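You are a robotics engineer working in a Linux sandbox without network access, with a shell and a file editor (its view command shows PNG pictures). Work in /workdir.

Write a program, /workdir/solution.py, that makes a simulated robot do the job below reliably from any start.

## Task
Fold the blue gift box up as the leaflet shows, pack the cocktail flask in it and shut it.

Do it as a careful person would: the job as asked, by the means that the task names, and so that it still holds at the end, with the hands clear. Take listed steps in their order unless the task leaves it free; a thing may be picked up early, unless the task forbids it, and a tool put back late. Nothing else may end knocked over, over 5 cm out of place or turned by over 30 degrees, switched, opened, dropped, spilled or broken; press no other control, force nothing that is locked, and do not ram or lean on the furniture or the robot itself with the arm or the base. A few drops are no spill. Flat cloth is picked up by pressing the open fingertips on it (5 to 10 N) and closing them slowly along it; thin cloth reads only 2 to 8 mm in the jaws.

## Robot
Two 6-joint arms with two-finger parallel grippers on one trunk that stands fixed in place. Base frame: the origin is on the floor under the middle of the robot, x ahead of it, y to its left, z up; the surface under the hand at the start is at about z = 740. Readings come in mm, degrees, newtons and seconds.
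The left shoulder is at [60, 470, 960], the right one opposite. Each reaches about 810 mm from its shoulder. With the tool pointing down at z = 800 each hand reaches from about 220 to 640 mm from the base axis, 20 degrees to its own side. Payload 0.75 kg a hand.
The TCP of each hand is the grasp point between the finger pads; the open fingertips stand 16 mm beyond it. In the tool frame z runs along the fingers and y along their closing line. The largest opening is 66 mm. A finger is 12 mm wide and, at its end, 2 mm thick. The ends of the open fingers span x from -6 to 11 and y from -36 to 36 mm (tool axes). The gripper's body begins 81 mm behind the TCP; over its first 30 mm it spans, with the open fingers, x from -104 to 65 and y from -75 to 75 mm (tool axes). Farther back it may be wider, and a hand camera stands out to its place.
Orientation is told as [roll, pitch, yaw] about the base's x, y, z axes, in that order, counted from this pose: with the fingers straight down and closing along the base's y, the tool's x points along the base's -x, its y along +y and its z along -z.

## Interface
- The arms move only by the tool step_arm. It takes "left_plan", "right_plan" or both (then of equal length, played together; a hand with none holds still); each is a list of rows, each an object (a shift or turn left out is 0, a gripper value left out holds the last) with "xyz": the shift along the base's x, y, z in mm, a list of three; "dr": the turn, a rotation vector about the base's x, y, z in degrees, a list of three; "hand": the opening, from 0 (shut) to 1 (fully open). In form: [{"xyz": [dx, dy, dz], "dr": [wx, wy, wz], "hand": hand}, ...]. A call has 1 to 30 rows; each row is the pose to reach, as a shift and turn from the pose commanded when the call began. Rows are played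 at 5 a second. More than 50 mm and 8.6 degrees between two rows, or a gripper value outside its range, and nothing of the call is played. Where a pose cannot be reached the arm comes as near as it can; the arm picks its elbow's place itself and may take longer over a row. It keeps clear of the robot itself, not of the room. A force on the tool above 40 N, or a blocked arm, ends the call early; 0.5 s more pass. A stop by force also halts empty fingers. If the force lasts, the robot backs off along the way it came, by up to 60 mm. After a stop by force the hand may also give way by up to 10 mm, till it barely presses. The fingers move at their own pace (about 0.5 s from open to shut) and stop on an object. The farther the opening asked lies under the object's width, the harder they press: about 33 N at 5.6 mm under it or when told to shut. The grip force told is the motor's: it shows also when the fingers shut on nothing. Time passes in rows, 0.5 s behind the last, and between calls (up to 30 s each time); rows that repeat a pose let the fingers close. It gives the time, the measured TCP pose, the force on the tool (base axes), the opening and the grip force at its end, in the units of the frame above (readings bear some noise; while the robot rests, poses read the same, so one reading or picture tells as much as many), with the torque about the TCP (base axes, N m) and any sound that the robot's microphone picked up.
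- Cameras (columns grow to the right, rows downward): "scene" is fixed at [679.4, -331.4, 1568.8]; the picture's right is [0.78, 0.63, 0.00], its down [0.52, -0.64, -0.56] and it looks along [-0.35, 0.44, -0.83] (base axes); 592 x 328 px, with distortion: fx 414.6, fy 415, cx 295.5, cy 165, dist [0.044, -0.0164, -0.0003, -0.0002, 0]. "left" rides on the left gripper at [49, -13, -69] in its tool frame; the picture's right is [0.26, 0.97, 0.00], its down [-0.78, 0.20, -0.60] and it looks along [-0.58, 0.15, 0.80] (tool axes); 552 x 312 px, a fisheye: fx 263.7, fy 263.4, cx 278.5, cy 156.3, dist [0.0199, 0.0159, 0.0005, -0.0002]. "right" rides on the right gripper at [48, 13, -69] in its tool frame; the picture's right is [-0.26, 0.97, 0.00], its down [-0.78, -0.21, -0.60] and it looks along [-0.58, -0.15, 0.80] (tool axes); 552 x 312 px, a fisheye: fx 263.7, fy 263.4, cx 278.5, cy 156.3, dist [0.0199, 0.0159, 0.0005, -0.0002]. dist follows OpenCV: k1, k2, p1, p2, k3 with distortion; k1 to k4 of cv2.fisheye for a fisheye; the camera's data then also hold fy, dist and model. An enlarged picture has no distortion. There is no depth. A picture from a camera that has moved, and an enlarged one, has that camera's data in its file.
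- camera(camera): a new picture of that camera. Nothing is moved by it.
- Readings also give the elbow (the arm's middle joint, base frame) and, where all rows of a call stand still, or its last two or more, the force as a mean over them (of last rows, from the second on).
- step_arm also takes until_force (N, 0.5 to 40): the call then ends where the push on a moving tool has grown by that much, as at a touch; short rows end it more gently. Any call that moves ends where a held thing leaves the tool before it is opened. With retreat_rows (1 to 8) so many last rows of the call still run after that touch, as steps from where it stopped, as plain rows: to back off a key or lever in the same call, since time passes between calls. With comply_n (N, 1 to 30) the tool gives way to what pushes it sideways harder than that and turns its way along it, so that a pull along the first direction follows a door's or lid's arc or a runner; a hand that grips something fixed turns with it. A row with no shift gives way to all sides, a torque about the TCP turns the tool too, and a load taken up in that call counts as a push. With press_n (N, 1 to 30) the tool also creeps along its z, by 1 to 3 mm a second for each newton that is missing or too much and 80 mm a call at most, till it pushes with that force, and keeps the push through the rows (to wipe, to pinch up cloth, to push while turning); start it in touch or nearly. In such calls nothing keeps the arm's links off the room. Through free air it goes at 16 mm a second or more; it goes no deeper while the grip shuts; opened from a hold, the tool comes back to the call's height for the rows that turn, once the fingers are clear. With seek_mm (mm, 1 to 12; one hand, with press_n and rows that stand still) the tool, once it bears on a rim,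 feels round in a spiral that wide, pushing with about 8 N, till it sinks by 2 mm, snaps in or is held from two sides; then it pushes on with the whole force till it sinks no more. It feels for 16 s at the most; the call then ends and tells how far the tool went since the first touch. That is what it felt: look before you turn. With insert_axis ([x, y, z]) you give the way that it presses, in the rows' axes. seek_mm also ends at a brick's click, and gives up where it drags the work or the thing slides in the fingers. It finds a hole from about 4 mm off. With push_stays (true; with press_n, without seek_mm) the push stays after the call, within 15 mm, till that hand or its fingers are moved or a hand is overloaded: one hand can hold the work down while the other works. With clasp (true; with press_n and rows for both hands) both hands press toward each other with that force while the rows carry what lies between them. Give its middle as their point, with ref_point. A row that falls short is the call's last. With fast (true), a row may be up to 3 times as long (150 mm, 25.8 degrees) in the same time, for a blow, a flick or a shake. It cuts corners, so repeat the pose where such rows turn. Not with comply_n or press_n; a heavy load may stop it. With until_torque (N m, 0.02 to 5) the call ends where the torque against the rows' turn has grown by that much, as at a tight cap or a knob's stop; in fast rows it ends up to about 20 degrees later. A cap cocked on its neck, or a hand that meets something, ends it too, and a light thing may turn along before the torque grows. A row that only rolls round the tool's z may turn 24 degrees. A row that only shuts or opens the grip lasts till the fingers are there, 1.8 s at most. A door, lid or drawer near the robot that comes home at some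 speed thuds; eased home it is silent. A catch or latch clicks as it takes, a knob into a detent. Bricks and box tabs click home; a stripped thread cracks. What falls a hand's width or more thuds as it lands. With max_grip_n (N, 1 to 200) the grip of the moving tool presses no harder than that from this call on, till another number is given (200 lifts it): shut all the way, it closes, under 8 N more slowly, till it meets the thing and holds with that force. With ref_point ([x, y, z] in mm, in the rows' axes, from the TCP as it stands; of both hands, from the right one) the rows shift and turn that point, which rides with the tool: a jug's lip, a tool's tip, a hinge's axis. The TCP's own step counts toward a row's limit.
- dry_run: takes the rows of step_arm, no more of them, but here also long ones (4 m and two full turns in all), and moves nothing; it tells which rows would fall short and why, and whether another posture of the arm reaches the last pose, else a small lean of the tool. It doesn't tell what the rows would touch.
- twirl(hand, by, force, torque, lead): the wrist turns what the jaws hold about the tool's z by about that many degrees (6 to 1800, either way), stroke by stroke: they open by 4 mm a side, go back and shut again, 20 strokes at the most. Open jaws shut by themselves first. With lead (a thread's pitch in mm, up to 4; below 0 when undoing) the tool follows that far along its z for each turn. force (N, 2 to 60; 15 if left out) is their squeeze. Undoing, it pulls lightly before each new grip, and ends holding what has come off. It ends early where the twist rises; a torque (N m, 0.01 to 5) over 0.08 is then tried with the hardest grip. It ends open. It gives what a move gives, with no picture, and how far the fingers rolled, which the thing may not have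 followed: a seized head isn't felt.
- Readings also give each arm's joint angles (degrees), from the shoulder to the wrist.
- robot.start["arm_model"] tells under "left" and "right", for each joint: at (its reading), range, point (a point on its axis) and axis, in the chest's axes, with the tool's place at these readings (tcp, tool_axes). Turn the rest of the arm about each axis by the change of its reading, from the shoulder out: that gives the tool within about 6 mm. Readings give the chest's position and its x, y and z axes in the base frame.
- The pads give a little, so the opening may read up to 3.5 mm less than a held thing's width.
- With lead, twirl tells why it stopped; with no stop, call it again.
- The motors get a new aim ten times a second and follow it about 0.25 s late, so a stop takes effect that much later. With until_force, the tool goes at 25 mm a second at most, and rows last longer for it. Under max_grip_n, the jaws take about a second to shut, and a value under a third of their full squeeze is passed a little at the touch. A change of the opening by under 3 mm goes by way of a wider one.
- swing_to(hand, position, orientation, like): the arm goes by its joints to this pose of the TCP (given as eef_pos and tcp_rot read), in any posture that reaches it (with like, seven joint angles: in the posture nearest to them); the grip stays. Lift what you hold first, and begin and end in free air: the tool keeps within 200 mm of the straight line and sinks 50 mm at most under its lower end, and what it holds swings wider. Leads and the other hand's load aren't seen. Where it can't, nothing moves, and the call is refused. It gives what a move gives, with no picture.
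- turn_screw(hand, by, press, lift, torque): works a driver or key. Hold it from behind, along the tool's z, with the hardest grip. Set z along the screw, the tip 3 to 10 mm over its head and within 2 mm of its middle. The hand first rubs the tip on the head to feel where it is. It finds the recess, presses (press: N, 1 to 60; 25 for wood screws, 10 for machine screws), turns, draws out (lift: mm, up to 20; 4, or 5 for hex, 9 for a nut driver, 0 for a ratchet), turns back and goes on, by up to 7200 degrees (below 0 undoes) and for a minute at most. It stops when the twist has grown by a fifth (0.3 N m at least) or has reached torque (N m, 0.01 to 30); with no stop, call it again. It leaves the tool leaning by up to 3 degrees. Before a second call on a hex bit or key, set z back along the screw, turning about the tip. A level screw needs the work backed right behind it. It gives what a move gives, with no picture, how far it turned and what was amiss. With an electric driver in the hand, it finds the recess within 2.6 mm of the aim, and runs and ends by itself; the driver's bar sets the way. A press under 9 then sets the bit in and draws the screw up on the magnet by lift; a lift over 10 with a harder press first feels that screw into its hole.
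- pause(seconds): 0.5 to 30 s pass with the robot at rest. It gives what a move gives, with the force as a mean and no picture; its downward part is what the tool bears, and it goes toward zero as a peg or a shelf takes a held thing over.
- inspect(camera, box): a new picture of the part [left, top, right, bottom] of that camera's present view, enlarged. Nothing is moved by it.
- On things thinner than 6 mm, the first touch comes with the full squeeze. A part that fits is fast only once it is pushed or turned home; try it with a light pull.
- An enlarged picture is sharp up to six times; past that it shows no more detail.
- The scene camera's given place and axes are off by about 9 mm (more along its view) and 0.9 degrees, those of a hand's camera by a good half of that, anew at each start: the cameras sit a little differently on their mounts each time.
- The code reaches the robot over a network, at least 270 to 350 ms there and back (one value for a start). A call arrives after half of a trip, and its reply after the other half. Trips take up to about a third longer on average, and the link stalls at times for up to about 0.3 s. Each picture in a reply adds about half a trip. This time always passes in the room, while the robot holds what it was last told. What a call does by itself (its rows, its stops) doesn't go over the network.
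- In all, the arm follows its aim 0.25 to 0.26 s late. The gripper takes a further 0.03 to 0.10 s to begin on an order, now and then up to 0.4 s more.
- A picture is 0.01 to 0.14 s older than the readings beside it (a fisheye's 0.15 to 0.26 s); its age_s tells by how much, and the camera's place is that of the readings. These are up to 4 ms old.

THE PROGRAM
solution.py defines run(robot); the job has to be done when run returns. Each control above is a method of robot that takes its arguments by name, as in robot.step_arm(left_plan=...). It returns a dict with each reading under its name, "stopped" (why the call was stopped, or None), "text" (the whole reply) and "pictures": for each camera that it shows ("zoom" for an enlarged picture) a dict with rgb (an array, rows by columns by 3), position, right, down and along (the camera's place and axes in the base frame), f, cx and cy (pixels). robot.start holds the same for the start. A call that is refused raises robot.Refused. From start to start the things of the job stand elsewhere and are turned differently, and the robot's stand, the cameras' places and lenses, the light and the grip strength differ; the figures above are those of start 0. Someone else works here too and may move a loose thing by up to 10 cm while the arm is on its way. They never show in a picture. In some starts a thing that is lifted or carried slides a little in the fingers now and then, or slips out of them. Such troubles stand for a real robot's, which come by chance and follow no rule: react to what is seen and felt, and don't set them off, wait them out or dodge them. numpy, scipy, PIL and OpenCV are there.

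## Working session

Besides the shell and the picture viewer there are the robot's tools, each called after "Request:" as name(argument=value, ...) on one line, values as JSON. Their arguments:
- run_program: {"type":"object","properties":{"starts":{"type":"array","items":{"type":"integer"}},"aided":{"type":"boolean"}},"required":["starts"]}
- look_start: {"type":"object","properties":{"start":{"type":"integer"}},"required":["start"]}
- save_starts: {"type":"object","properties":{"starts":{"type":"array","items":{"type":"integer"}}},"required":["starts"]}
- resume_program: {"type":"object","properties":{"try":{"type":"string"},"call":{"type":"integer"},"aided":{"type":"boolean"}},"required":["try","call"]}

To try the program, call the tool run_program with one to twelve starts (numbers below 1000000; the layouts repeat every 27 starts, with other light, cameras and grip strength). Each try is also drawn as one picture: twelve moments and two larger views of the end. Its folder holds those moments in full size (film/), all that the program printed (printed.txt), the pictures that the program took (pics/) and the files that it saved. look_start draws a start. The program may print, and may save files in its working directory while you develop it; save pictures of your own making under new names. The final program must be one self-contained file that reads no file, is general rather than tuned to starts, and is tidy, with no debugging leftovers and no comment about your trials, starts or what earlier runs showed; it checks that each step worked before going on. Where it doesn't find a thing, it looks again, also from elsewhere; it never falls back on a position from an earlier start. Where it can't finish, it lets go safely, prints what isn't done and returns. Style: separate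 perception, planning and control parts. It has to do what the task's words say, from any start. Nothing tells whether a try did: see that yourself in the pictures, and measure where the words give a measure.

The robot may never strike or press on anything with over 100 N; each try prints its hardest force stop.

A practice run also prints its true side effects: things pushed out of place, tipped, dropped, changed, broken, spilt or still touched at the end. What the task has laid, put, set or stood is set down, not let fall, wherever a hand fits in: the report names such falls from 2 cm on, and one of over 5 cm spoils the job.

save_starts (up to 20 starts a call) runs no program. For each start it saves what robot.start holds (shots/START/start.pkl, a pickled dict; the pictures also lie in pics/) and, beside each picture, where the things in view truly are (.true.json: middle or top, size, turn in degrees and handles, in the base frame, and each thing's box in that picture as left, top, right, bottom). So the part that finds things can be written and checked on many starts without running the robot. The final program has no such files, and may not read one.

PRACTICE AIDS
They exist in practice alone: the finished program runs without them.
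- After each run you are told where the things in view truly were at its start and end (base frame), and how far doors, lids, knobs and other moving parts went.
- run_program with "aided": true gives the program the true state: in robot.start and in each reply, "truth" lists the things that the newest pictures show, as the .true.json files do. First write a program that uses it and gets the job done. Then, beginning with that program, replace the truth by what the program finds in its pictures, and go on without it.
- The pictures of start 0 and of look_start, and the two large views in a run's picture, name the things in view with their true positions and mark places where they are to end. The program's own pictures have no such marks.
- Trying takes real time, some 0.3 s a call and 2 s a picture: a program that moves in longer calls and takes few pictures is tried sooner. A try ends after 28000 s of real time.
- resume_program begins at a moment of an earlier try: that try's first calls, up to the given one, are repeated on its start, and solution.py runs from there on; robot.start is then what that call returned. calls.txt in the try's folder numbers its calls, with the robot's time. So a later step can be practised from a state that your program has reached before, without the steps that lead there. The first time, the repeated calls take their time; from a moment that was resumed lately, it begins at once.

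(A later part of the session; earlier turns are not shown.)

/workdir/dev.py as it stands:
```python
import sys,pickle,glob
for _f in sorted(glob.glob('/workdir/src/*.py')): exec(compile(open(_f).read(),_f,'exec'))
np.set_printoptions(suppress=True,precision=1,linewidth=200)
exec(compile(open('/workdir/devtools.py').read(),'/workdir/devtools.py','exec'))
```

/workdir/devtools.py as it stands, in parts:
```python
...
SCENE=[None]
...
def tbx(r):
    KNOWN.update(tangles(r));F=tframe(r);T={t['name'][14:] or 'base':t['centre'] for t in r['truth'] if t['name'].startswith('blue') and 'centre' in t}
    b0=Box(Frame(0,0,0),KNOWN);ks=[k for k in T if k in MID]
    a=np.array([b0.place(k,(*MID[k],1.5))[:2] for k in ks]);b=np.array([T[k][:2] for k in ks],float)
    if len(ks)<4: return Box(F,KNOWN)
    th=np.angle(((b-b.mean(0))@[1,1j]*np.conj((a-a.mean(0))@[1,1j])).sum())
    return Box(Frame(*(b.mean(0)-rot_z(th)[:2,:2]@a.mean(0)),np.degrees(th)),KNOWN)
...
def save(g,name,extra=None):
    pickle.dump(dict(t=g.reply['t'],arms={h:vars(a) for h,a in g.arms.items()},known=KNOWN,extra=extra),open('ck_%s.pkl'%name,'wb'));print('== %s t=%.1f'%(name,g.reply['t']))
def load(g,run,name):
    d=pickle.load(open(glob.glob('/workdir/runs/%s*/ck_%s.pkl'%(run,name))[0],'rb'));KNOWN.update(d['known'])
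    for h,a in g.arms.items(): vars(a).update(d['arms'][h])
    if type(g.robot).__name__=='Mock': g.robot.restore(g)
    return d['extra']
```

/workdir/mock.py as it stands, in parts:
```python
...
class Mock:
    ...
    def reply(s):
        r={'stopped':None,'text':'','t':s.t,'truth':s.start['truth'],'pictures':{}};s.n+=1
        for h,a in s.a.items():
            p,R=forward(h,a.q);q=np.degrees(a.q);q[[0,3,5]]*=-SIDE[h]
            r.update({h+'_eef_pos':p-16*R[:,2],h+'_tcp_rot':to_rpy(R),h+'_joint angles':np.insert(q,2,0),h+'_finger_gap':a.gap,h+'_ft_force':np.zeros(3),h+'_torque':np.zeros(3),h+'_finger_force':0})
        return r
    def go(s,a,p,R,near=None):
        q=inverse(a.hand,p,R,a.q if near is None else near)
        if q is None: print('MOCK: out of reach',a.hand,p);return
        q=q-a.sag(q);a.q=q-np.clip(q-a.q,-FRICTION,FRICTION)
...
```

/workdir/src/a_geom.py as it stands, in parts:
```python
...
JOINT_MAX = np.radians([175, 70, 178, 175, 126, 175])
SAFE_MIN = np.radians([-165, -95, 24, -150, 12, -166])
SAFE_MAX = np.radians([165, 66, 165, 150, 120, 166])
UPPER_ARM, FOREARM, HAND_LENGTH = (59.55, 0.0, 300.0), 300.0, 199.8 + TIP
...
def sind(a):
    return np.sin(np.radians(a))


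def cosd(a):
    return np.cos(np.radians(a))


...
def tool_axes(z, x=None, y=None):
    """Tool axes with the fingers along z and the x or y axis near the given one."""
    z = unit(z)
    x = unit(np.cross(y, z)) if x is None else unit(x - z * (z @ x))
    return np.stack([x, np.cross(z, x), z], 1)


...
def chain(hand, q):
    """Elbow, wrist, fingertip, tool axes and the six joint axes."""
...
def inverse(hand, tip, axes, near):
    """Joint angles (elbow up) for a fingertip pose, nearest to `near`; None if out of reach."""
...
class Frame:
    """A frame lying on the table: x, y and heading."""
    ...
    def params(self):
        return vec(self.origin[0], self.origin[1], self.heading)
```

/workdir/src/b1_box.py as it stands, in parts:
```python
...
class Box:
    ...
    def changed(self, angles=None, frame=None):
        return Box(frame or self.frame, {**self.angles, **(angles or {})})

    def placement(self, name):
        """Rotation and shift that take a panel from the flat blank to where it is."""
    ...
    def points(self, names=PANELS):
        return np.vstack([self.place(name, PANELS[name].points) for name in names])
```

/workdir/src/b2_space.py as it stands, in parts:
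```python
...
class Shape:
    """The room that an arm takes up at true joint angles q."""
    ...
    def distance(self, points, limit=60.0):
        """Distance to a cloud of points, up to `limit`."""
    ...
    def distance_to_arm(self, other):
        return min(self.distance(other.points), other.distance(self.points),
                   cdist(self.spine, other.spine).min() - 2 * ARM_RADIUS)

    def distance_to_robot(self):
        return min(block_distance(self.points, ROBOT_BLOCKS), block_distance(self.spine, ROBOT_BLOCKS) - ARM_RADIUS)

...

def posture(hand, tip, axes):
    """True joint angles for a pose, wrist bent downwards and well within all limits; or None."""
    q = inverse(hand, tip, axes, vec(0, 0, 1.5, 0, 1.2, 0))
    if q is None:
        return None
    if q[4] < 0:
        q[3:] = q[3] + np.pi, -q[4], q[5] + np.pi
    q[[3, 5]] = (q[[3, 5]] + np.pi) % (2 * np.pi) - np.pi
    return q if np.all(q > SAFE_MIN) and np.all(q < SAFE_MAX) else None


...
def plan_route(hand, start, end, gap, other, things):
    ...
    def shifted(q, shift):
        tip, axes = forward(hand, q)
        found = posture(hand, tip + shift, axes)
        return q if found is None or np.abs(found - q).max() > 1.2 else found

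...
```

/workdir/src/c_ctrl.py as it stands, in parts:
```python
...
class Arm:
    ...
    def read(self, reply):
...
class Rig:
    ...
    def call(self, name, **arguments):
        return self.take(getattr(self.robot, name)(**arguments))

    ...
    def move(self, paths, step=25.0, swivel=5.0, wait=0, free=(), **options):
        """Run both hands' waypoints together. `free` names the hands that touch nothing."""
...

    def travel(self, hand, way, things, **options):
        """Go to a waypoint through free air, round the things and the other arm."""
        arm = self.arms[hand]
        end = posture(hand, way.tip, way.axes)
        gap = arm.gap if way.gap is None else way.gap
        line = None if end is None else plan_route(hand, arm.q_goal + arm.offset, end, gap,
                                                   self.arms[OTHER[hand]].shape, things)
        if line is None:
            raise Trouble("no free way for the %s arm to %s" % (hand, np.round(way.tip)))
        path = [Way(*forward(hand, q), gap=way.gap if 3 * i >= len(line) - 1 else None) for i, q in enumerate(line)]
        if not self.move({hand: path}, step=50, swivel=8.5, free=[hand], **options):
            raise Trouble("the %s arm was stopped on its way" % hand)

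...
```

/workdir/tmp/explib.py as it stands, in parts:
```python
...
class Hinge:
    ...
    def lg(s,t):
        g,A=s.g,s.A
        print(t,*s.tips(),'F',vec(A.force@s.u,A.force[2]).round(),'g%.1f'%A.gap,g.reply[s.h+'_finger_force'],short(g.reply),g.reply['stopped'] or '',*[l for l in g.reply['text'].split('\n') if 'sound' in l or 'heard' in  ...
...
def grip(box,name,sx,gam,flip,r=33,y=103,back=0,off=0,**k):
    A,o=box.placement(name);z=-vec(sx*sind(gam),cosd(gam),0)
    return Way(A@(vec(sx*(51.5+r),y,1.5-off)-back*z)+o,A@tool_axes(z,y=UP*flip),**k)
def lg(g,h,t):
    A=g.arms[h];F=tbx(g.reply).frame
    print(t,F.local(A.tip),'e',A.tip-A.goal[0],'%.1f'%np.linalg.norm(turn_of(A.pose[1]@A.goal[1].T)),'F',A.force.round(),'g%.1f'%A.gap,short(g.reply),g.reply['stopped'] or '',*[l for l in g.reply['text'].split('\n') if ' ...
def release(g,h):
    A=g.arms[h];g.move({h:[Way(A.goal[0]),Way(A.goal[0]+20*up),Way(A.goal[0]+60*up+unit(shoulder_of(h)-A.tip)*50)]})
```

Request:
resume_program(try="runs/032_start9", call=19, aided=true)

```text
start 9: the program crashed; ended at 69 s after 8 calls; force stops 0; side effects: w box left back ear is still touched; picture: runs/035_start9/film.png
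truly, at the start (base frame, mm): blue gift box middle [314.0, 98.0, 741.0], turned -86.0 degrees; cocktail flask middle [482.0, -138.0, 752.0], turned -127.0 degrees; blue gift box inside top [318.0, 98.0, 743.0], turned -86.0 degrees; blue gift box right inner wall middle [324.0, -73.0, 741.0], turned to 0.0 degrees (shut 90.0, open 0.0); blue gift box right wall top middle [322.0, -45.0, 741.0], turned to -0.0 degrees (shut 90.0, open 0.0); blue gift box right outer wall middle [321.0, -16.0, 741.0], turned to -0.0 degrees (shut 90.0, open 0.0); blue gift box left outer wall middle [307.0, 212.0, 741.0], turned to -0.0 degrees (shut 90.0, open 0.0); blue gift box right back ear middle [396.0, -5.0, 741.0], turned to 0.0 degrees (shut 90.0, open 0.0); blue gift box back wall middle [391.0, 102.0, 741.0], turned to -0.0 degrees (shut 90.0, open 0.0); blue gift box left back ear middle [382.0, 209.0, 741.0], turned to 0.0 degrees (shut 90.0, open 0.0); blue gift box left wall top middle [305.0, 240.0, 741.0], turned to -0.0 degrees (shut 90.0, open 0.0); blue gift box front wall middle [237.0, 93.0, 741.0], turned to 0.0 degrees (shut 90.0, open 0.0); blue gift box left front ear middle [231.0, 200.0, 741.0], turned to -0.0 degrees (shut 90.0, open 0.0); blue gift box right front ear middle [245.0, -14.0, 741.0], turned to -0.0 degrees (shut 90.0, open 0.0); blue gift box left inner wall middle [303.0, 268.0, 741.0], turned to 0.0 degrees (shut 90.0, open 0.0); blue gift box lid middle [466.0, 107.0, 741.0], turned to -0.0 degrees (shut 90.0, open 0.0)
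truly, at the end (base frame, mm): blue gift box middle [295.0, 99.0, 742.0], turned -92.0 degrees; cocktail flask middle [482.0, -138.0, 752.0], turned -127.0 degrees; blue gift box inside top [299.0, 99.0, 743.0], turned -92.0 degrees; blue gift box left back ear middle [342.0, 190.0, 773.0], turned to -70.8 degrees (shut 90.0, open 0.0); blue gift box left outer wall middle [299.0, 213.0, 742.0], turned to 0.5 degrees (shut 90.0, open 0.0); blue gift box left lid wing middle [267.0, 195.0, 802.0], turned to 0.3 degrees (shut 90.0, open 0.0); blue gift box left wall top middle [299.0, 242.0, 742.0], turned to -0.0 degrees (shut 90.0, open 0.0); blue gift box left inner wall middle [300.0, 270.0, 742.0], turned to -0.0 degrees (shut 90.0, open 0.0); blue gift box back wall middle [326.0, 98.0, 757.0], turned to 143.7 degrees (shut 90.0, open 0.0); blue gift box lid middle [265.0, 100.0, 801.0], turned to 0.1 degrees (shut 90.0, open 0.0); blue gift box left front ear middle [223.0, 209.0, 742.0], turned to 0.2 degrees (shut 90.0, open 0.0); blue gift box front wall middle [218.0, 102.0, 742.0], turned to 1.3 degrees (shut 90.0, open 0.0); blue gift box tuck flap middle [207.0, 102.0, 844.0], turned to -0.0 degrees (shut 90.0, open 0.0); blue gift box right lid wing middle [262.0, 5.0, 802.0], turned to 0.1 degrees (shut 90.0, open 0.0); blue gift box right back ear middle [328.0, -8.0, 761.0], turned to -16.0 degrees (shut 90.0, open 0.0); blue gift box right outer wall middle [292.0, -15.0, 742.0], turned to 0.1 degrees (shut 90.0, open 0.0)
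truly, parts that move: blue gift box right inner wall turns from 90 (shut) to 0 (open) degrees: 0 at the start, 0 to 0 on the way, -0 at the end; blue gift box right wall top turns from 90 (shut) to 0 (open) degrees: -0 at the start, -0 to -0 on the way, -0 at the end; blue gift box right outer wall turns from 90 (shut) to 0 (open) degrees: -0 at the start, -0 to 0.2 on the way, 0.1 at the end; blue gift box left outer wall turns from 90 (shut) to 0 (open) degrees: -0 at the start, -0 to 0.5 on the way, 0.5 at the end; blue gift box right back ear turns from 90 (shut) to 0 (open) degrees: 0 at the start, -16 to 0.1 on the way, -16 at the end; blue gift box back wall turns from 90 (shut) to 0 (open) degrees: -0 at the start, -0.1 to 143.7 on the way, 143.7 at the end; blue gift box left back ear turns from 90 (shut) to 0 (open) degrees: 0 at the start, -72 to 53 on the way, -70.8 at the end; blue gift box left wall top turns from 90 (shut) to 0 (open) degrees: -0 at the start, -0 to -0 on the way, -0 at the end
free [85.2 93.5 17.4] e [ 0.8 -1.8  1.1] 0.8 F [-2.  1.  7.] g2.0 lbe=53 box 314 100 742 h3 t0 
40 [73.8 98.4 30.5] e [ 1.1 -0.1  1.3] 1.6 F [ 6. -2. -6.] g2.2 bw=36 fw=1 lbe=28 box 315 101 743 h4 t1 
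[-17.7  34.1 119.5 -74.3  51.4  81. ]
90 [ 56.1 100.5  34.5] e [1.9 0.4 0. ] 1.4 F [-5.  0.  6.] g2.0 bw=88 fw=1 lbe=-5 box 315 101 742 h4 t0 
[-15.2  36.3 126.1 -87.8  58.7 156.2]
130 [46.5 89.8 39.6] e [ 1.  -0.4  1.9] 0.6 F [ 6. -3. -3.] g2.0 bw=128 fw=1 lbe=-69 box 312 101 743 h3 t1 
[-31.6  30.2 105.8 -26.9  54.3 151.4]
150 [40.7 89.2 36.7] e [ 2.8 -2.1  3.6] 1.1 F [ 6. -4. -1.] g2.0 bw=140 fw=2 lbe=-72 rbe=-5 box 305 99 743 h1 t1 
[-41.   22.  118.2 -13.7  31.4 141.4]
162 [39.7 90.3 32.7] e [ 3.4 -2.4  4.5] 1.6 F [ 6. -5. -2.] g2.0 bw=144 fw=1 lbe=-71 rbe=-14 box 296 99 742 h-2 t0 
[-47.2  19.4 126.2   8.5  16.  117.4]
Traceback (most recent call last):
  File "solution.py", line 9, in run
    zoom(g,b.frame(0,0,30),200);save(g,'peak',b.frame.params())
                                ~~~~^^^^^^^^^^^^^^^^^^^^^^^^^^^
  File "/workdir/devtools.py", line 47, in save
    pickle.dump(dict(t=g.reply['t'],arms={h:vars(a) for h,a in g.arms.items()},known=KNOWN,extra=extra),open('ck_%s.pkl'%name,'wb'));print('== %s t=%.1f'%(name,g.reply['t']))
                       ~~~~~~~^^^^^
KeyError: 't'
```

```bash
cd /workdir; sed -i "s/g.reply\['t'\]/g.reply.get('t',0)/g" devtools.py
cat > solution.py <<'E'
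exec(open('/workdir/tmp/explib.py').read())
def run(robot):
    g=Rig(robot);load(g,'032','grip');b=tbx(g.reply);n='left back ear';SCENE[0]=pickle.load(open('/workdir/shots/9/start.pkl','rb'))['pictures']['scene']
    release(g,R);go(g,R,Way(vec(300,-250,900),tool_axes(-up,x=vec(-1,0,0))));lg(g,L,'free')
    TH=[0,20,40,60,80,90,100,110,120,130,140,150,160,170];WS=[55,38,28,18,12,-5,-22,-38,-48,-55,-60,-62,-75,-75]
    G=lambda th,**k:grip(b.changed({'back wall':th,n:np.interp(th,TH,WS)}),n,1,30,-1,**k)
    for a,c in((0,90),(90,130),(130,143)):
        g.move({L:[G(t) for t in np.linspace(a,c,int((c-a)/5)+1)[1:]]});lg(g,L,c);print(np.degrees(g.arms[L].q))
    g.move({L:G(143,rest=True)})
    save(g,'peak',b.frame.params())
    g.call('pause',seconds=25);lg(g,L,'held')
    g.move({L:[G(t) for t in np.linspace(143,85,12)[1:]]});lg(g,L,85)
    save(g,'back',b.frame.params())
    g.move({L:[G(85,gap=30,rows=2),G(85,back=60)]});lg(g,L,'off');save(g,'off');g.call('pause',seconds=10);lg(g,L,'later')
E
python3 mock.py 9 2>&1 | tail -20
```

```text
free [85.9 95.5 17.3] e [ 0.8 -1.7  1. ] 0.9 F [0. 0. 0.] g2.2  box 314 98 741 h4 t0 
90 [ 53.  103.   34.4] e [-0.1  0.  -0.1] 0.0 F [0. 0. 0.] g2.2  box 314 98 741 h4 t0 
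[-15.8  36.1 126.3 -87.9  58.3 157.2]
130 [41.4 95.4 36.2] e [-0.2  0.1 -0.1] 0.0 F [0. 0. 0.] g2.2  box 314 98 741 h4 t0 
[-27.7  27.6 116.  -45.6  45.6 163.6]
143 [34.4 93.9 33.8] e [-0.2  0.1 -0.1] 0.0 F [0. 0. 0.] g2.2  box 314 98 741 h4 t0 
[-33.8  22.7 122.3 -42.5  31.6 165.2]
== peak t=22.5
held [34.4 93.9 33.8] e [-0.2  0.1 -0.1] 0.0 F [0. 0. 0.] g2.2  box 314 98 741 h4 t0 
85 [ 53.1 103.   34.4] e [-0.2  0.  -0.1] 0.0 F [0. 0. 0.] g2.2  box 314 98 741 h4 t0 
== back t=53.4
off [ 52.6 154.9  64.6] e [-0.1  0.  -0.1] 0.0 F [0. 0. 0.] g30.0  box 314 98 741 h4 t0 
== off t=55.3
later [ 52.6 154.9  64.6] e [-0.1  0.  -0.1] 0.0 F [0. 0. 0.] g30.0  box 314 98 741 h4 t0 
MOCK done: 12 calls 65 s
```

Request:
resume_program(try="runs/032_start9", call=19, aided=true)

```text
start 9: the program ran to its end; ended at 111 s after 11 calls; force stops 0; side effects: none; picture: runs/036_start9/film.png
truly, at the start (base frame, mm): blue gift box middle [314.0, 98.0, 741.0], turned -86.0 degrees; cocktail flask middle [482.0, -138.0, 752.0], turned -127.0 degrees; blue gift box inside top [318.0, 98.0, 743.0], turned -86.0 degrees; blue gift box right inner wall middle [324.0, -73.0, 741.0], turned to 0.0 degrees (shut 90.0, open 0.0); blue gift box right wall top middle [322.0, -45.0, 741.0], turned to -0.0 degrees (shut 90.0, open 0.0); blue gift box right outer wall middle [321.0, -16.0, 741.0], turned to -0.0 degrees (shut 90.0, open 0.0); blue gift box left outer wall middle [307.0, 212.0, 741.0], turned to -0.0 degrees (shut 90.0, open 0.0); blue gift box right back ear middle [396.0, -5.0, 741.0], turned to 0.0 degrees (shut 90.0, open 0.0); blue gift box back wall middle [391.0, 102.0, 741.0], turned to -0.0 degrees (shut 90.0, open 0.0); blue gift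 box left back ear middle [382.0, 209.0, 741.0], turned to 0.0 degrees (shut 90.0, open 0.0); blue gift box left wall top middle [305.0, 240.0, 741.0], turned to -0.0 degrees (shut 90.0, open 0.0); blue gift box front wall middle [237.0, 93.0, 741.0], turned to 0.0 degrees (shut 90.0, open 0.0); blue gift box left front ear middle [231.0, 200.0, 741.0], turned to -0.0 degrees (shut 90.0, open 0.0); blue gift box right front ear middle [245.0, -14.0, 741.0], turned to -0.0 degrees (shut 90.0, open 0.0); blue gift box left inner wall middle [303.0, 268.0, 741.0], turned to 0.0 degrees (shut 90.0, open 0.0); blue gift box lid middle [466.0, 107.0, 741.0], turned to -0.0 degrees (shut 90.0, open 0.0)
truly, at the end (base frame, mm): blue gift box middle [348.0, 90.0, 741.0], turned -65.0 degrees; cocktail flask middle [482.0, -138.0, 752.0], turned -127.0 degrees; blue gift box inside top [351.0, 92.0, 743.0], turned -65.0 degrees; blue gift box left lid wing middle [367.0, 204.0, 842.0], turned to 0.2 degrees (shut 90.0, open 0.0); blue gift box left back ear middle [359.0, 212.0, 764.0], turned to -18.3 degrees (shut 90.0, open 0.0); blue gift box left inner wall middle [276.0, 245.0, 743.0], turned to 0.2 degrees (shut 90.0, open 0.0); blue gift box left wall top middle [287.0, 220.0, 742.0], turned to 0.4 degrees (shut 90.0, open 0.0); blue gift box left outer wall middle [300.0, 194.0, 742.0], turned to 0.9 degrees (shut 90.0, open 0.0); blue gift box lid middle [407.0, 118.0, 841.0], turned to 0.1 degrees (shut 90.0, open 0.0); blue gift box back wall middle [397.0, 113.0, 767.0], turned to 82.0 degrees (shut 90.0, open 0.0); blue gift box left front ear middle [234.0, 156.0, 743.0], turned to 1.4 degrees (shut 90.0, open 0.0); blue gift box tuck flap middle [416.0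, 122.0, 913.0], turned to -0.0 degrees (shut 90.0, open 0.0); blue gift box front wall middle [278.0, 58.0, 742.0], turned to 1.2 degrees (shut 90.0, open 0.0); blue gift box right lid wing middle [447.0, 31.0, 842.0], turned to 0.1 degrees (shut 90.0, open 0.0); blue gift box right front ear middle [324.0, -39.0, 742.0], turned to 0.0 degrees (shut 90.0, open 0.0); blue gift box right back ear middle [443.0, 16.0, 765.0], turned to -1.3 degrees (shut 90.0, open 0.0)
truly, parts that move: blue gift box right inner wall turns from 90 (shut) to 0 (open) degrees: 0 at the start, 0 to 0 on the way, -0 at the end; blue gift box right wall top turns from 90 (shut) to 0 (open) degrees: -0 at the start, -0 to -0 on the way, -0 at the end; blue gift box right outer wall turns from 90 (shut) to 0 (open) degrees: -0 at the start, -0 to 0.2 on the way, 0 at the end; blue gift box left outer wall turns from 90 (shut) to 0 (open) degrees: -0 at the start, -0 to 1.1 on the way, 0.9 at the end; blue gift box right back ear turns from 90 (shut) to 0 (open) degrees: 0 at the start, -7.4 to 0.1 on the way, -1.3 at the end; blue gift box back wall turns from 90 (shut) to 0 (open) degrees: -0 at the start, -0.1 to 139.7 on the way, 82 at the end; blue gift box left back ear turns from 90 (shut) to 0 (open) degrees: 0 at the start, -59.1 to 53 on the way, -18.3 at the end; blue gift box left wall top turns from 90 (shut) to 0 (open) degrees: -0 at the start, -0 to 0.4 on the way, 0.4 at the end
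free [85.2 93.5 17.4] e [ 0.8 -1.8  1.1] 0.8 F [-2.  1.  7.] g2.0 lbe=53 box 314 100 742 h3 t0 
90 [ 56.  100.6  34.2] e [ 1.8  0.1 -0.3] 1.4 F [-5.  0.  6.] g2.0 bw=88 fw=1 lbe=-5 box 314 101 742 h4 t0 
[-15.3  36.4 126.1 -88.   58.6 156.3]
130 [44.  93.6 36.9] e [ 1.3 -0.3  0.6] 0.6 F [ 7. -3. -5.] g2.0 bw=129 fw=1 lbe=-54 box 313 101 742 h3 t1 
[-27.2  27.6 116.1 -46.   45.7 164.1]
143 [38.5 92.5 36.9] e [ 2.4 -0.5  3. ] 0.8 F [ 7. -3. -3.] g2.0 bw=139 fw=2 lbe=-59 rbe=-5 box 313 101 743 h3 t2 
[-33.2  22.3 122.3 -42.9  31.8 165.7]
== peak t=66.0
held [38.6 92.7 36.6] e [ 2.5 -1.3  2.7] 0.8 F [0. 0. 2.] g2.0 bw=140 fw=2 lbe=-59 rbe=-7 box 311 100 743 h2 t2 
85 [61.2 99.3 33.8] e [-0.6  0.6 -0.6] 0.2 F [ 4. -0. -9.] g2.0 bw=84 fw=1 lbe=-18 lfe=1 low=1 rbe=-1 box 347 90 743 h25 t1 
== back t=97.8
off [ 80.1 148.4  65.7] e [0.3 1.1 1.1] 0.3 F [ 4. -1. -8.] g30.0 bw=82 fw=1 lbe=-18 lfe=1 rbe=-1 box 348 90 741 h25 t0 
== off t=99.9
later [ 79.3 148.9  66.3] e [-0.6  1.2  1.7] 0.3 F [ 2. -1. -5.] g30.0 bw=82 fw=1 lbe=-18 lfe=1 rbe=-1 box 348 90 741 h25 t0
```

```bash
cd /workdir
cat > tmp/eargrip2.py <<'E'
exec(open('/workdir/dev.py').read())
def grip(box,name,sx,gam,flip,r=33,y=103):
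    A,o=box.placement(name);z=-vec(sx*sind(gam),cosd(gam),0)
    return A@vec(sx*(51.5+r),y,1.5)+o,A@tool_axes(z,y=UP*flip)
TH=list(range(0,151,10));WS=list(range(-70,76,10))
def solve(wall,sx,F,flip,gam):
    M=np.full((len(TH),len(WS)),-99.);Q=np.zeros((len(TH),len(WS),6));why={}
    for i,th in enumerate(TH):
        for j,w in enumerate(WS):
            if (th<50 and w<0) or (th>130 and w>0): continue
            b=Box(F,{wall+' wall':th,'left %s ear'%wall:w,**({'back wall':85} if wall=='front' else {})});q=posture('left',*grip(b,'left %s ear'%wall,sx,gam,flip))
            if q is None: continue
            s=Shape('left',q,0);Q[i,j]=q
            m=[s.points[s.points@s.axes[:,2]<s.tip@s.axes[:,2]-30,2].min()-743,s.distance_to_robot()-5,s.distance(b.points(['left lid wing','lid']+['left back ear']*(wall=='front'))),*np.degrees(np.minimum(q-SAFE_MIN,SAFE_MAX-q))+3]
            M[i,j]=min(m);why[i,j]=int(np.argmin(m))
    V=np.full_like(M,-99);V[0]=np.where(np.array(WS)>=45,M[0],-99);P={}
    for i in range(1,len(TH)):
        for j in range(len(WS)):
            c=[(min(V[i-1,k],M[i,j],6),-abs(k-j),k) for k in range(max(0,j-1),min(len(WS),j+3)) if np.abs(Q[i,j]-Q[i-1,k]).max()<.7]
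            if c: V[i,j],_,P[i,j]=max(c)
    ok=[i for i in range(len(TH)) if V[i].max()>1]
    if not ok or TH[ok[-1]]<80: return
    I=ok[-1];j=max(range(len(WS)),key=lambda j:(V[I,j],-abs(WS[j])));best=V[I,j];out=[]
    for i in range(I,-1,-1):
        out.append((WS[j],M[i,j],why[i,j],np.degrees(Q[i,j,5])));j=P.get((i,j))
    out=out[::-1];k=int(np.argmin([o[1] for o in out]))
    print(wall,F.params(),flip,gam,'to',TH[I],'m%.0f@%d/%d'%(best,TH[k],out[k][2]),[o[0] for o in out],'q5 %.0f %.0f'%(out[0][3],out[-1][3]),flush=True)
wall=sys.argv[1]
for F in eval(sys.argv[2]):
  for flip in(1,-1):
    for gam in(0,15,30): solve(wall,-1 if wall=='front' else 1,Frame(*F),flip,gam)
E
(python3 tmp/eargrip2.py front "[(350,95,0),(410,95,0),(380,60,0),(350,60,20),(380,100,20)]" > tmp/f.txt &  python3 tmp/eargrip2.py front "[(410,95,20),(350,95,40),(400,95,40),(400,150,30),(350,150,60)]" > tmp/b.txt; wait); cat tmp/f.txt tmp/b.txt
```

```text
(no output)
```

```bash
cd /workdir; cat > tmp/t.py <<'E'
exec(open('/workdir/tmp/eargrip2.py').read().split('wall=sys')[0])
F=Frame(410,95,0)
for flip in (1,-1):
 for gam in (0,15,30):
  print(flip,gam)
  for th,w in ((0,50),(0,60),(20,40),(40,30),(60,20),(80,20),(100,0),(120,-30),(140,-50)):
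    b=Box(F,{'front wall':th,'left front ear':w,'back wall':85});P=grip(b,'left front ear',-1,gam,flip);q=inverse('left',*P,vec(0,0,1.5,0,1.2,0))
    if q is None: print(th,w,None);continue
    s=Shape('left',q,0)
    print(th,w,np.degrees(q).round(),posture('left',*P) is not None,vec(s.points[s.points@s.axes[:,2]<s.tip@s.axes[:,2]-30,2].min()-743,s.distance_to_robot()-5,s.distance(b.points(['left lid wing','lid','left back ear']))).round())
E
python3 tmp/t.py
```

```text
1 0
0 50 [ -28.   27.  131.  -90.   35. -125.] True [26. 23. 60.]
0 60 [-33.  24. 128. 111. -27.  30.] True [41. 23. 60.]
20 40 [ -19.   35.  122.  -76.   55. -144.] True [12. 55. 60.]
40 30 [ -14.   44.  115.  -76.   71. -156.] True [-7. 87. 44.]
60 20 [-11.  52. 112.  99. -82.  12.] False [-24. 116.  43.]
80 20 [-11.  57. 105. 100. -90.  -9.] False [-32. 145.  33.]
100 0 [-10.  57. 118.  80. -89. -15.] True [-38. 116.  60.]
120 -30 [-22.  46. 139.  40. -79. -23.] True [-15.  49.  60.]
140 -50 [-34.  29. 141.  22. -44. -42.] False [25. 37. 60.]
1 15
0 50 [-35.  25. 141.  45. -31.  92.] True [ 24. -14.  60.]
0 60 [-40.  22. 137.  50. -15.  84.] True [ 34. -14.  60.]
20 40 [-24.  29. 133.  81. -42.  52.] True [24. 22. 60.]
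40 30 [-17.  35. 126.  93. -56.  30.] True [11. 56. 60.]
60 20 [-14.  42. 122.  93. -67.  12.] False [-1. 93. 59.]
80 20 [-12.  47. 112. -79.  75. 168.] False [ -7. 130.  40.]
100 0 [-11.  47. 122.  84. -74. -22.] True [-15. 113.  60.]
120 -30 [-21.  35. 137.  54. -57. -37.] True [ 9. 70. 60.]
140 -50 [-30.  24. 133.  61. -28. -76.] True [39. 91. 59.]
1 30
0 50 [-45.  28. 146.   3. -43. 120.] False [11. -3. 60.]
0 60 [-50.  24. 143. -13. -28. 135.] False [24. -3. 60.]
20 40 [-32.  25. 142.  45. -36.  78.] True [31. -6. 60.]
40 30 [-24.  28. 135.  74. -42.  40.] True [27. 26. 60.]
60 20 [-19.  32. 129.  86. -51.  12.] False [24. 73. 60.]
80 20 [-16.  37. 118. -76.  60. 162.] True [ 20. 117.  38.]
100 0 [-15.  38. 122. -87.  59. 145.] True [ 12. 113.  60.]
120 -30 [ -22.   29.  131. -102.   42.  118.] True [34. 89. 58.]
140 -50 [-27.  25. 122. -67.  31.  55.] True [ 48. 113.  27.]
-1 0
0 50 [-28.  27. 131. -90.  35.  55.] True [26. 72. 45.]
0 60 [-33.  24. 128. -69.  27.  30.] True [41. 72. 34.]
20 40 [-19.  35. 122. -76.  55.  36.] True [ 16. 101.  56.]
40 30 [-14.  44. 115. -76.  71.  24.] True [-20. 118.  50.]
60 20 [-11.  52. 112. -81.  82.  12.] True [-62. 134.  50.]
80 20 [-11.  57. 105. -80.  90.  -9.] True [-79. 140.  33.]
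100 0 [ -10.   57.  118. -100.   89.  -15.] True [-87. 114.  60.]
120 -30 [ -22.   46.  139. -140.   79.  -23.] True [-50.  49.  60.]
140 -50 [ -34.   29.  141. -158.   44.  -42.] False [12. 37. 60.]
-1 15
0 50 [-35.  25. 141.  45. -31. -88.] True [24. 48. 60.]
0 60 [-40.  22. 137.  50. -15. -96.] True [34. 46. 60.]
20 40 [-24.  29. 133. -99.  42.  52.] True [26. 74. 60.]
40 30 [-17.  35. 126. -87.  56.  30.] True [12. 96. 60.]
60 20 [-14.  42. 122. -87.  67.  12.] True [-28. 111.  59.]
80 20 [-12.  47. 112. -79.  75. -12.] True [-44. 125.  42.]
100 0 [-11.  47. 122. -96.  74. -22.] True [-53. 113.  60.]
120 -30 [ -21.   35.  137. -126.   57.  -37.] True [-14.  70.  60.]
140 -50 [ -30.   24.  133. -119.   28.  -76.] True [39. 33. 60.]
-1 30
0 50 [-45.  28. 146.   3. -43. -60.] False [11. -3. 60.]
0 60 [-50.  24. 143. -13. -28. -45.] False [24. -3. 60.]
20 40 [ -32.   25.  142. -135.   36.   78.] True [31. 44. 60.]
40 30 [ -24.   28.  135. -106.   42.   40.] True [30. 73. 60.]
60 20 [-19.  32. 129. -94.  51.  12.] True [ 9. 87. 60.]
80 20 [-16.  37. 118. -76.  60. -18.] True [ -4. 112.  38.]
100 0 [-15.  38. 122. -87.  59. -35.] True [-14. 113.  54.]
120 -30 [ -22.   29.  131. -102.   42.  -62.] True [24. 75. 60.]
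140 -50 [ -27.   25.  122.  -67.   31. -125.] True [48. 66. 37.]
```

```bash
cd /workdir; cat > tmp/eargrip3.py <<'E'
exec(open('/workdir/dev.py').read())
def grip(box,name,sx,sy,gam,flip,r=33,y=103):
    A,o=box.placement(name);z=-vec(sx*sind(gam),sy*cosd(gam),0)
    return A@vec(sx*(51.5+r),sy*y,1.5)+o,A@tool_axes(z,y=UP*flip)
TH=list(range(0,151,10));WS=list(range(-70,96,10))
def solve(wall,h,side,F,flip,gam):
    sx=-1 if wall=='front' else 1;n='%s %s ear'%(side,wall)
    M=np.full((len(TH),len(WS)),-99.);Q=np.zeros((len(TH),len(WS),6));why={};V=M.copy();P={};I=-1
    for i,th in enumerate(TH):
        for j,w in enumerate(WS):
            if (th<50 and w<0) or (th>130 and w>0) or (i==0 and not 40<=w<=70): continue
            if i and V[i-1,max(0,j-2):j+3].max()<1: continue
            b=Box(F,{wall+' wall':th,n:w,**({'back wall':85} if wall=='front' else {})});q=posture(h,*grip(b,n,sx,SIDE[side],gam,flip))
            if q is None: continue
            s=Shape(h,q,0);Q[i,j]=q
            m=[s.points[s.points@s.axes[:,2]<s.tip@s.axes[:,2]-30,2].min()-743,s.distance_to_robot()-5,s.distance(b.points([side+' lid wing','lid']+[side+' back ear']*(wall=='front'))),*np.degrees(np.minimum(q-SAFE_MIN,SAFE_MAX-q))+3]
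            M[i,j]=min(m);why[i,j]=int(np.argmin(m))
            if i==0: V[0,j]=min(M[0,j],10);continue
            c=[(min(V[i-1,k],M[i,j]),-abs(k-j),k) for k in range(max(0,j-2),min(len(WS),j+3)) if np.abs(Q[i,j]-Q[i-1,k]).max()<.7]
            if c: V[i,j],_,P[i,j]=max(c)
        if V[i].max()<1: break
        I=i
    if I<0 or TH[I]<70: return
    j=max(range(len(WS)),key=lambda j:(V[I,j],-abs(WS[j])));best=V[I,j];out=[]
    for i in range(I,-1,-1):
        out.append((WS[j],M[i,j],why[i,j],np.degrees(Q[i,j,5])));j=P.get((i,j))
    out=out[::-1];k=int(np.argmin([o[1] for o in out]))
    print(wall,h,side,F.params(),flip,gam,'to',TH[I],'m%.0f@%d/%d'%(best,TH[k],out[k][2]),[o[0] for o in out],'q5 %.0f %.0f'%(out[0][3],out[-1][3]),flush=True)
wall=sys.argv[1]
for F in eval(sys.argv[3]):
  for flip in(1,-1):
    for gam in(0,15,30): solve(wall,sys.argv[2],sys.argv[2],Frame(*F),flip,gam)
E
(python3 tmp/eargrip3.py front left "[(350,95,0),(410,95,0),(440,90,0),(380,60,0),(410,50,0),(380,60,20),(380,100,20),(410,95,-15)]" > tmp/f.txt &  python3 tmp/eargrip3.py front right "[(320,95,0),(350,95,0),(410,95,0),(380,60,0),(350,50,0),(410,50,0),(380,60,-15),(380,60,15)]" > tmp/b.txt; wait); cat tmp/f.txt tmp/b.txt
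```

```text
front left left [410.  95. -15.] -1 30 to 80 m1@80/0 [50, 40, 40, 30, 30, 30, 30, 30, 30] q5 112 -28
front right right [410.  95.   0.] 1 30 to 80 m1@0/1 [70, 70, 60, 60, 50, 40, 30, 30, 30] q5 125 45
front right right [410.  50.   0.] 1 30 to 80 m1@0/1 [70, 70, 70, 60, 50, 40, 30, 30, 30] q5 138 39
```

```bash
cd /workdir; cat > tmp/design.py <<'E'
exec(open('/workdir/dev.py').read())
L,R='left','right'
def stance(F,lx,ly,az): return F.axes@tool_axes(-vec(np.tan(np.radians(lx)),np.tan(np.radians(ly)),1),x=vec(cosd(az),sind(az),0))
def marg(h,tip,axes,gap,pts,other=None,full=False):
    q=posture(h,tip,axes)
    if q is None: return (None,None) if full else -99
    s=Shape(h,q,gap);w=chain(h,q)[1]
    m=dict(table=s.points[s.points@s.axes[:,2]<s.tip@s.axes[:,2]-30,2].min()-745,robot=s.distance_to_robot()-10,box=s.distance(pts),joint=np.degrees(np.minimum(q-SAFE_MIN,SAFE_MAX-q)).min()+3,sing=np.degrees(q[4])-14)
    if other is not None: m['arm']=s.distance_to_arm(other)-10
    return (m,s) if full else min(m.values())
def show(h,path,other=None):
    ms=[marg(h,*p,other=other,full=True) for p in path]
    if any(m[0] is None for m in ms): return 'unreachable %s'%[m[0] is None for m in ms]
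    q=np.degrees([posture(h,*p[:2]) for p in path])
    return ' '.join('%s=%.0f'%(k,min(m[0][k] for m in ms)) for k in ms[0][0])+' q %s..%s'%(q[0].round(),q[-1].round())
def search(f,lo,hi,n=500,top=1,seed=0):
    r=np.random.default_rng(seed);lo,hi=np.array(lo,float),np.array(hi,float)
    X=r.uniform(lo,hi,(n,len(lo)));v=np.array([f(*x) for x in X]);out=[]
    for i in np.argsort(-v)[:max(top,3)]:
        x,b=X[i],v[i]
        for k in range(n//4):
            y=np.clip(x+r.normal(0,1,len(x))*(hi-lo)*.08*r.uniform(.1,1),lo,hi);c=f(*y)
            if c>b:x,b=y,c
        out.append((round(b,1),x.round()))
    return sorted(out,key=lambda o:-o[0])[:top]
def but(b,*names): return b.points([n for n in PANELS if n not in names])
def raised(b,*names):
    p=but(b,*names);return p[p[:,2]>748]
E
cat > tmp/d1.py <<'E'
exec(open('/workdir/tmp/design.py').read())
F=Frame(410,90,0);b=Box(F,{'back wall':84,'left back ear':-30})
for az in(0,180):
  for lx in (0,-10,-20): print('slide',az,lx,[show(L,[(G(-15,0,3),stance(G,lx,0,az),66,raised(b.changed(frame=G)))]) for G in (Frame(315,100,0),F)])
def push(lean,ly,Y,az):
    A=stance(F,-lean,ly,az);o=A[:,1]*33*np.sign(A[:,1]@F.dir(1,0,0))
    return [(F(-51.5-34*cosd(t),Y,4+34*sind(t))+o,A,66,raised(b.changed({'front wall':max(t,27)}),'front wall')) for t in(8,60,110,150)]
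for az in(90,-90):
  for ly in (0,15): print('push',az,ly,show(L,push(30,ly,35,az)))
P=push(30,10,35,90);S=[Shape(L,posture(L,*p[:2]),66) for p in P]
pts=np.vstack([raised(b.changed({'front wall':t})) for t in (90,120,150)])
f=lambda x,y,lx,ly,az:min(marg(R,F(x,y,3),stance(F,lx,ly,az),0,pts,s) for s in S[2:])
for v,x in search(f,(0,-75,-30,-50,-180),(35,-20,20,0,180),300,3): print(v,x,show(R,[(F(*x[:2],3),stance(F,*x[2:]),0,pts)],S[3]))
E
time python3 tmp/d1.py
```

```text
slide 0 0 ['table=44 robot=-7 box=9 joint=33 sing=32 q [-57.  36.  98.   0.  46. 123.]..[-57.  36.  98.   0.  46. 123.]', 'table=44 robot=88 box=9 joint=23 sing=42 q [-49.  46.  78.   0.  56. 131.]..[-49.  46.  78.   0.  56. 131.]']
slide 0 -10 ['table=28 robot=-33 box=26 joint=30 sing=25 q [-61.  34. 103.  14.  39. 108.]..[-61.  34. 103.  14.  39. 108.]', 'table=25 robot=62 box=26 joint=26 sing=32 q [-52.  43.  86.  11.  46. 121.]..[-52.  43.  86.  11.  46. 121.]']
slide 0 -20 ['table=19 robot=-18 box=44 joint=26 sing=21 q [-66.  33. 107.  33.  35.  88.]..[-66.  33. 107.  33.  35.  88.]', 'table=21 robot=40 box=44 joint=28 sing=25 q [-55.  41.  92.  27.  39. 105.]..[-55.  41.  92.  27.  39. 105.]']
slide 180 0 ['table=44 robot=42 box=-19 joint=33 sing=32 q [-57.  36.  98.   0.  46. -57.]..[-57.  36.  98.   0.  46. -57.]', 'table=44 robot=137 box=-19 joint=23 sing=42 q [-49.  46.  78.   0.  56. -49.]..[-49.  46.  78.   0.  56. -49.]']
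slide 180 -10 ['table=28 robot=26 box=-8 joint=30 sing=25 q [-61.  34. 103.  14.  39. -72.]..[-61.  34. 103.  14.  39. -72.]', 'table=25 robot=119 box=-8 joint=26 sing=32 q [-52.  43.  86.  11.  46. -59.]..[-52.  43.  86.  11.  46. -59.]']
slide 180 -20 ['table=19 robot=10 box=14 joint=26 sing=21 q [-66.  33. 107.  33.  35. -92.]..[-66.  33. 107.  33.  35. -92.]', 'table=32 robot=91 box=14 joint=28 sing=25 q [-55.  41.  92.  27.  39. -75.]..[-55.  41.  92.  27.  39. -75.]']
push 90 0 table=31 robot=30 box=18 joint=25 sing=20 q [-62.  31. 111.  51.  34. -14.]..[-54.  33. 102.  45.  35.  -0.]
push 90 15 table=14 robot=30 box=16 joint=7 sing=2 q [-58.  27. 120.  76.  17. -35.]..[-50.  29. 111.  56.  16.  -7.]
push -90 0 unreachable [True, True, True, True]
push -90 15 unreachable [False, False, True, True]
8.1 [  19.  -74.   -0.  -40. -180.] table=7 robot=135 box=7 joint=17 sing=20 arm=36 q [43. 52. 77. 56. 34.  0.]..[43. 52. 77. 56. 34.  0.]
7.0 [ 25. -75.  -6. -39. 180.] table=16 robot=132 box=6 joint=18 sing=15 arm=33 q [44. 51. 79. 55. 29.  1.]..[44. 51. 79. 55. 29.  1.]
6.1 [  14.  -75.    8.  -40. -179.] table=9 robot=138 box=6 joint=15 sing=29 arm=40 q [42. 54. 72. 53. 43.  2.]..[42. 54. 72. 53. 43.  2.]
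real	0m3.770s
user	0m3.433s
sys	0m0.378s
```

```bash
cd /workdir; cat > tmp/d1.py <<'E'
exec(open('/workdir/tmp/design.py').read())
F=Frame(410,90,0);b=Box(F,{'back wall':84,'left back ear':-30})
TS=(8,60,110,150);PT={t:raised(b.changed({'front wall':max(t,27)}),'front wall') for t in TS}
def push(lean,ly,Y,az):
    A=stance(F,-lean,ly,az);o=A[:,1]*33*np.sign(A[:,1]@F.dir(1,0,0))
    return [(F(-51.5-34*cosd(t),Y,4+34*sind(t))+o,A,66,PT[t]) for t in TS]
pts=np.vstack([raised(b.changed({'front wall':t})) for t in (90,120,150)])
for ph,hh,s in((L,R,1),(R,L,-1)):
 for paz in (90,-90):
  def f(x,y,lx,ly,az,Y,ply,out=False):
    P=push(30,ply,Y,paz);m,S=marg(hh,F(x,y,3),stance(F,lx,ly,az),0,pts,full=True)
    if m is None: return -199
    if out: return show(hh,[(F(x,y,3),stance(F,lx,ly,az),0,pts)])+'\n    '+show(ph,P,S)
    return min(min(m.values()),min(marg(ph,*p,S) for p in P[::-1]),10)-.06*abs(Y-y)-.1*x-.1*max(0,abs(y)-40)
  for v,x in search(f,(0,-75,-30,-55,-200,-70,-25),(35,75,20,55,200,70,25),1500,1): print(ph,paz,v,x,f(*x,True))
E
time python3 tmp/d1.py
```

```text
left 90 -3.2 [  13.  -69.   10.  -43. -183.   13.   14.] table=10 robot=136 box=6 joint=13 sing=30 q [41. 56. 71. 58. 44.  0.]..[41. 56. 71. 58. 44.  0.]
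    table=25 robot=30 box=17 joint=10 sing=5 arm=43 q [-60.  29. 115.  66.  20. -27.]..[-52.  32. 107.  50.  19.  -3.]
left -90 -99.0 [  0. -39. -30. -48.  97. -39. -25.] table=-6 robot=74 box=-10 joint=4 sing=-1 q [ 54.  50.  90. 148.  13. -22.]..[ 54.  50.  90. 148.  13. -22.]
    unreachable [True, True, True, True]
right 90 -99.0 [ 0. -8. 17. 17. 76. -8. 15.] table=26 robot=158 box=-21 joint=18 sing=49 q [-39.  51.  71. -26.  63.  76.]..[-39.  51.  71. -26.  63.  76.]
    unreachable [True, True, True, True]
right -90 -1.2 [ 24.  10.   1.  44.   2. -13. -10.] table=5 robot=129 box=3 joint=18 sing=25 q [ -30.   44.   98.  -74.   39. -151.]..[ -30.   44.   98.  -74.   39. -151.]
    table=27 robot=30 box=17 joint=10 sing=35 arm=3 q [ 70.  55.  62. -33.  49.  -3.]..[ 64.  59.  50. -29.  52. -14.]
real	0m41.223s
user	0m38.974s
sys	0m2.423s
```

```bash
cd /workdir; python3 - <<'E'
import re
s=open('src/b2_space.py').read()
s=s.replace('''def posture(hand, tip, axes):
    """True joint angles for a pose, wrist bent downwards and well within all limits; or None."""''','''def posture(hand, tip, axes, bend=1):
    """True joint angles for a pose, the wrist bent down (1) or up (-1), well within all limits; or None."""''')
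s=s.replace('''    if q[4] < 0:
''','''    if q[4] * bend < 0:
''').replace('''    return q if np.all(q > SAFE_MIN) and np.all(q < SAFE_MAX) else None
''','''    return q if joint_room(q) > 0 else None


def joint_room(q):
    """Degrees to the nearest joint limit or to the straight wrist."""
    return np.degrees(min((q - SAFE_MIN).min(), (SAFE_MAX - q).min(), abs(q[4]) - STRAIGHT_WRIST))
''').replace("found = posture(hand, tip + shift, axes)","found = posture(hand, tip + shift, axes, np.sign(q[4]))")
open('src/b2_space.py','w').write(s)
s=open('src/a_geom.py').read()
s=s.replace("[-165, -95, 24, -150, 12, -166]","[-165, -95, 24, -160, -98, -166]").replace("[165, 66, 165, 150, 120, 166])","[165, 66, 165, 160, 120, 166])\nSTRAIGHT_WRIST = np.radians(12)")
open('src/a_geom.py','w').write(s)
s=open('src/c_ctrl.py').read()
s=s.replace("def travel(self, hand, way, things, **options):","def travel(self, hand, way, things, bend=1, **options):").replace("end = posture(hand, way.tip, way.axes)","end = posture(hand, way.tip, way.axes, bend)")
open('src/c_ctrl.py','w').write(s)
s=open('tmp/eargrip3.py').read()
s=s.replace("def solve(wall,h,side,F,flip,gam):","def solve(wall,h,side,F,flip,gam,bend):").replace("gam,flip))\n","gam,flip),bend)\n").replace("*np.degrees(np.minimum(q-SAFE_MIN,SAFE_MAX-q))+3]","joint_room(q)+1]").replace("TH[I]<70","TH[I]<130").replace("print(wall,h,side,","print(wall,h,bend,")
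s=s.replace("for gam in(0,15,30): solve(wall,sys.argv[2],sys.argv[2],Frame(*F),flip,gam)","for gam in(15,22,30,38):\n      for bend in(1,-1): solve(wall,sys.argv[2],sys.argv[2],Frame(*F),flip,gam,bend)")
open('tmp/eargrip3.py','w').write(s)
E
(python3 tmp/eargrip3.py front left "[(380,90,0),(410,90,0),(430,90,0),(410,50,0),(380,60,15),(400,90,15),(410,95,-15)]" > tmp/f.txt;python3 tmp/eargrip3.py front right "[(380,60,0),(410,90,0),(430,90,0),(410,50,0)]" >> tmp/f.txt ) &  python3 tmp/eargrip3.py back left "[(290,95,0),(320,95,0),(350,95,0),(380,90,0),(410,90,0)]" > tmp/b.txt; wait; cat tmp/f.txt tmp/b.txt
```

```text
front left -1 [430.  90.   0.] 1 22 to 150 m2@90/0 [40, 40, 30, 30, 30, 20, 20, 20, 20, 0, -20, -30, -30, -30, -30, -30] q5 104 -104
front left -1 [410.  95. -15.] 1 22 to 150 m2@90/0 [50, 40, 40, 30, 30, 30, 20, 20, 20, 0, -20, -30, -30, -30, -30, -30] q5 94 -108
front left -1 [410.  95. -15.] 1 30 to 150 m10@80/0 [50, 40, 40, 30, 30, 20, 10, 10, 0, -20, -30, -30, -30, -30, -30, -30] q5 112 -116
front left -1 [410.  95. -15.] 1 38 to 150 m7@150/2 [50, 40, 30, 30, 20, 10, 0, -10, -30, -30, -30, -30, -30, -30, -30, -30] q5 124 -123
front left 1 [410.  95. -15.] -1 38 to 150 m5@0/3 [50, 40, 30, 20, 20, 10, 10, 10, 0, -20, -20, -20, -20, -20, -20, -20] q5 124 -116
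front right -1 [430.  90.   0.] -1 22 to 150 m2@90/0 [40, 40, 30, 30, 30, 20, 20, 20, 20, 0, -20, -30, -30, -30, -30, -30] q5 -102 123
back left 1 [290.  95.   0.] 1 38 to 150 m3@0/3 [50, 40, 30, 20, 10, 10, 10, 10, 0, -20, -30, -30, -30, -30, -30, -30] q5 -164 75
back left -1 [290.  95.   0.] 1 38 to 140 m5@140/3 [60, 50, 30, 30, 20, 10, 10, 10, 10, -10, -30, -50, -70, -70, -70] q5 5 147
back left 1 [290.  95.   0.] -1 22 to 150 m1@80/0 [50, 40, 40, 30, 30, 30, 20, 20, 10, -10, -30, -50, -70, -70, -70, -70] q5 23 160
back left -1 [290.  95.   0.] -1 22 to 150 m2@90/0 [50, 40, 40, 30, 30, 30, 20, 20, 20, 0, -20, -40, -40, -40, -40, -40] q5 -157 42
back left 1 [290.  95.   0.] -1 30 to 150 m10@0/0 [50, 40, 40, 30, 30, 20, 10, 10, 0, -20, -40, -60, -70, -70, -70, -70] q5 19 153
back left -1 [290.  95.   0.] -1 30 to 150 m6@0/3 [50, 40, 30, 30, 20, 20, 10, 0, -10, -30, -50, -60, -60, -60, -60, -60] q5 -161 -0
back left 1 [290.  95.   0.] -1 38 to 140 m10@10/0 [50, 40, 30, 30, 20, 10, 0, -10, -30, -50, -70, -70, -70, -70, -70] q5 16 147
back left -1 [290.  95.   0.] -1 38 to 140 m3@0/3 [50, 40, 30, 30, 20, 10, -10, -20, -40, -50, -50, -50, -50, -50, -50] q5 -164 10
back left -1 [320.  95.   0.] 1 38 to 140 m5@140/3 [60, 50, 30, 30, 20, 10, 10, 10, 10, -10, -30, -50, -60, -60, -60] q5 3 162
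back left 1 [320.  95.   0.] -1 22 to 150 m2@90/0 [50, 40, 40, 30, 30, 30, 20, 20, 20, 0, -20, -40, -60, -70, -70, -70] q5 20 160
back left -1 [320.  95.   0.] -1 22 to 150 m2@90/0 [50, 40, 40, 30, 30, 20, 20, 20, 20, 0, -20, -30, -30, -30, -30, -30] q5 -160 50
back left 1 [320.  95.   0.] -1 30 to 150 m10@140/3 [50, 40, 40, 30, 30, 20, 10, 10, 0, -20, -40, -60, -70, -70, -70, -70] q5 16 154
back left -1 [320.  95.   0.] -1 30 to 150 m3@0/3 [50, 40, 30, 30, 20, 10, 10, 0, -20, -30, -30, -30, -30, -30, -30, -30] q5 -164 60
back left 1 [320.  95.   0.] -1 38 to 150 m9@150/3 [50, 40, 30, 30, 20, 10, 0, -10, -30, -50, -70, -70, -70, -70, -70, -70] q5 13 142
back left -1 [350.  95.   0.] 1 38 to 140 m6@140/3 [60, 50, 30, 30, 20, 10, 10, 10, 10, -10, -30, -50, -60, -60, -60] q5 -0 161
back left 1 [350.  95.   0.] -1 22 to 150 m2@90/0 [50, 40, 40, 30, 30, 30, 20, 20, 20, 0, -20, -40, -60, -70, -70, -70] q5 17 160
back left -1 [350.  95.   0.] -1 22 to 150 m2@90/0 [50, 40, 30, 30, 30, 20, 20, 20, 20, 0, -20, -30, -30, -30, -30, -30] q5 -163 45
back left 1 [350.  95.   0.] -1 30 to 150 m10@140/3 [50, 40, 40, 30, 30, 20, 10, 10, 0, -20, -40, -60, -70, -70, -70, -70] q5 13 155
back left 1 [350.  95.   0.] -1 38 to 150 m8@0/3 [60, 40, 30, 30, 20, 10, 0, -10, -30, -50, -70, -70, -70, -70, -70, -70] q5 -0 145
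back left 1 [380.  90.   0.] -1 22 to 150 m2@90/0 [50, 40, 40, 30, 30, 30, 20, 20, 20, 0, -20, -40, -60, -70, -70, -70] q5 13 159
back left -1 [380.  90.   0.] -1 22 to 150 m2@90/0 [40, 40, 30, 30, 30, 20, 20, 20, 20, 0, -20, -30, -30, -30, -30, -30] q5 -156 39
back left 1 [380.  90.   0.] -1 30 to 150 m9@0/3 [60, 40, 30, 30, 30, 20, 10, 10, 0, -20, -40, -60, -70, -70, -70, -70] q5 -1 155
back left 1 [410.  90.   0.] -1 22 to 150 m2@90/0 [60, 40, 40, 30, 30, 30, 20, 20, 20, 0, -20, -40, -60, -70, -70, -70] q5 -1 159
back left -1 [410.  90.   0.] -1 22 to 150 m2@90/0 [40, 40, 30, 30, 30, 20, 20, 20, 20, 0, -20, -30, -30, -30, -30, -30] q5 -160 33
back left 1 [410.  90.   0.] -1 30 to 150 m2@0/3 [60, 40, 30, 30, 20, 10, 0, 0, -20, -40, -50, -70, -70, -70, -70, -70] q5 -5 155
```

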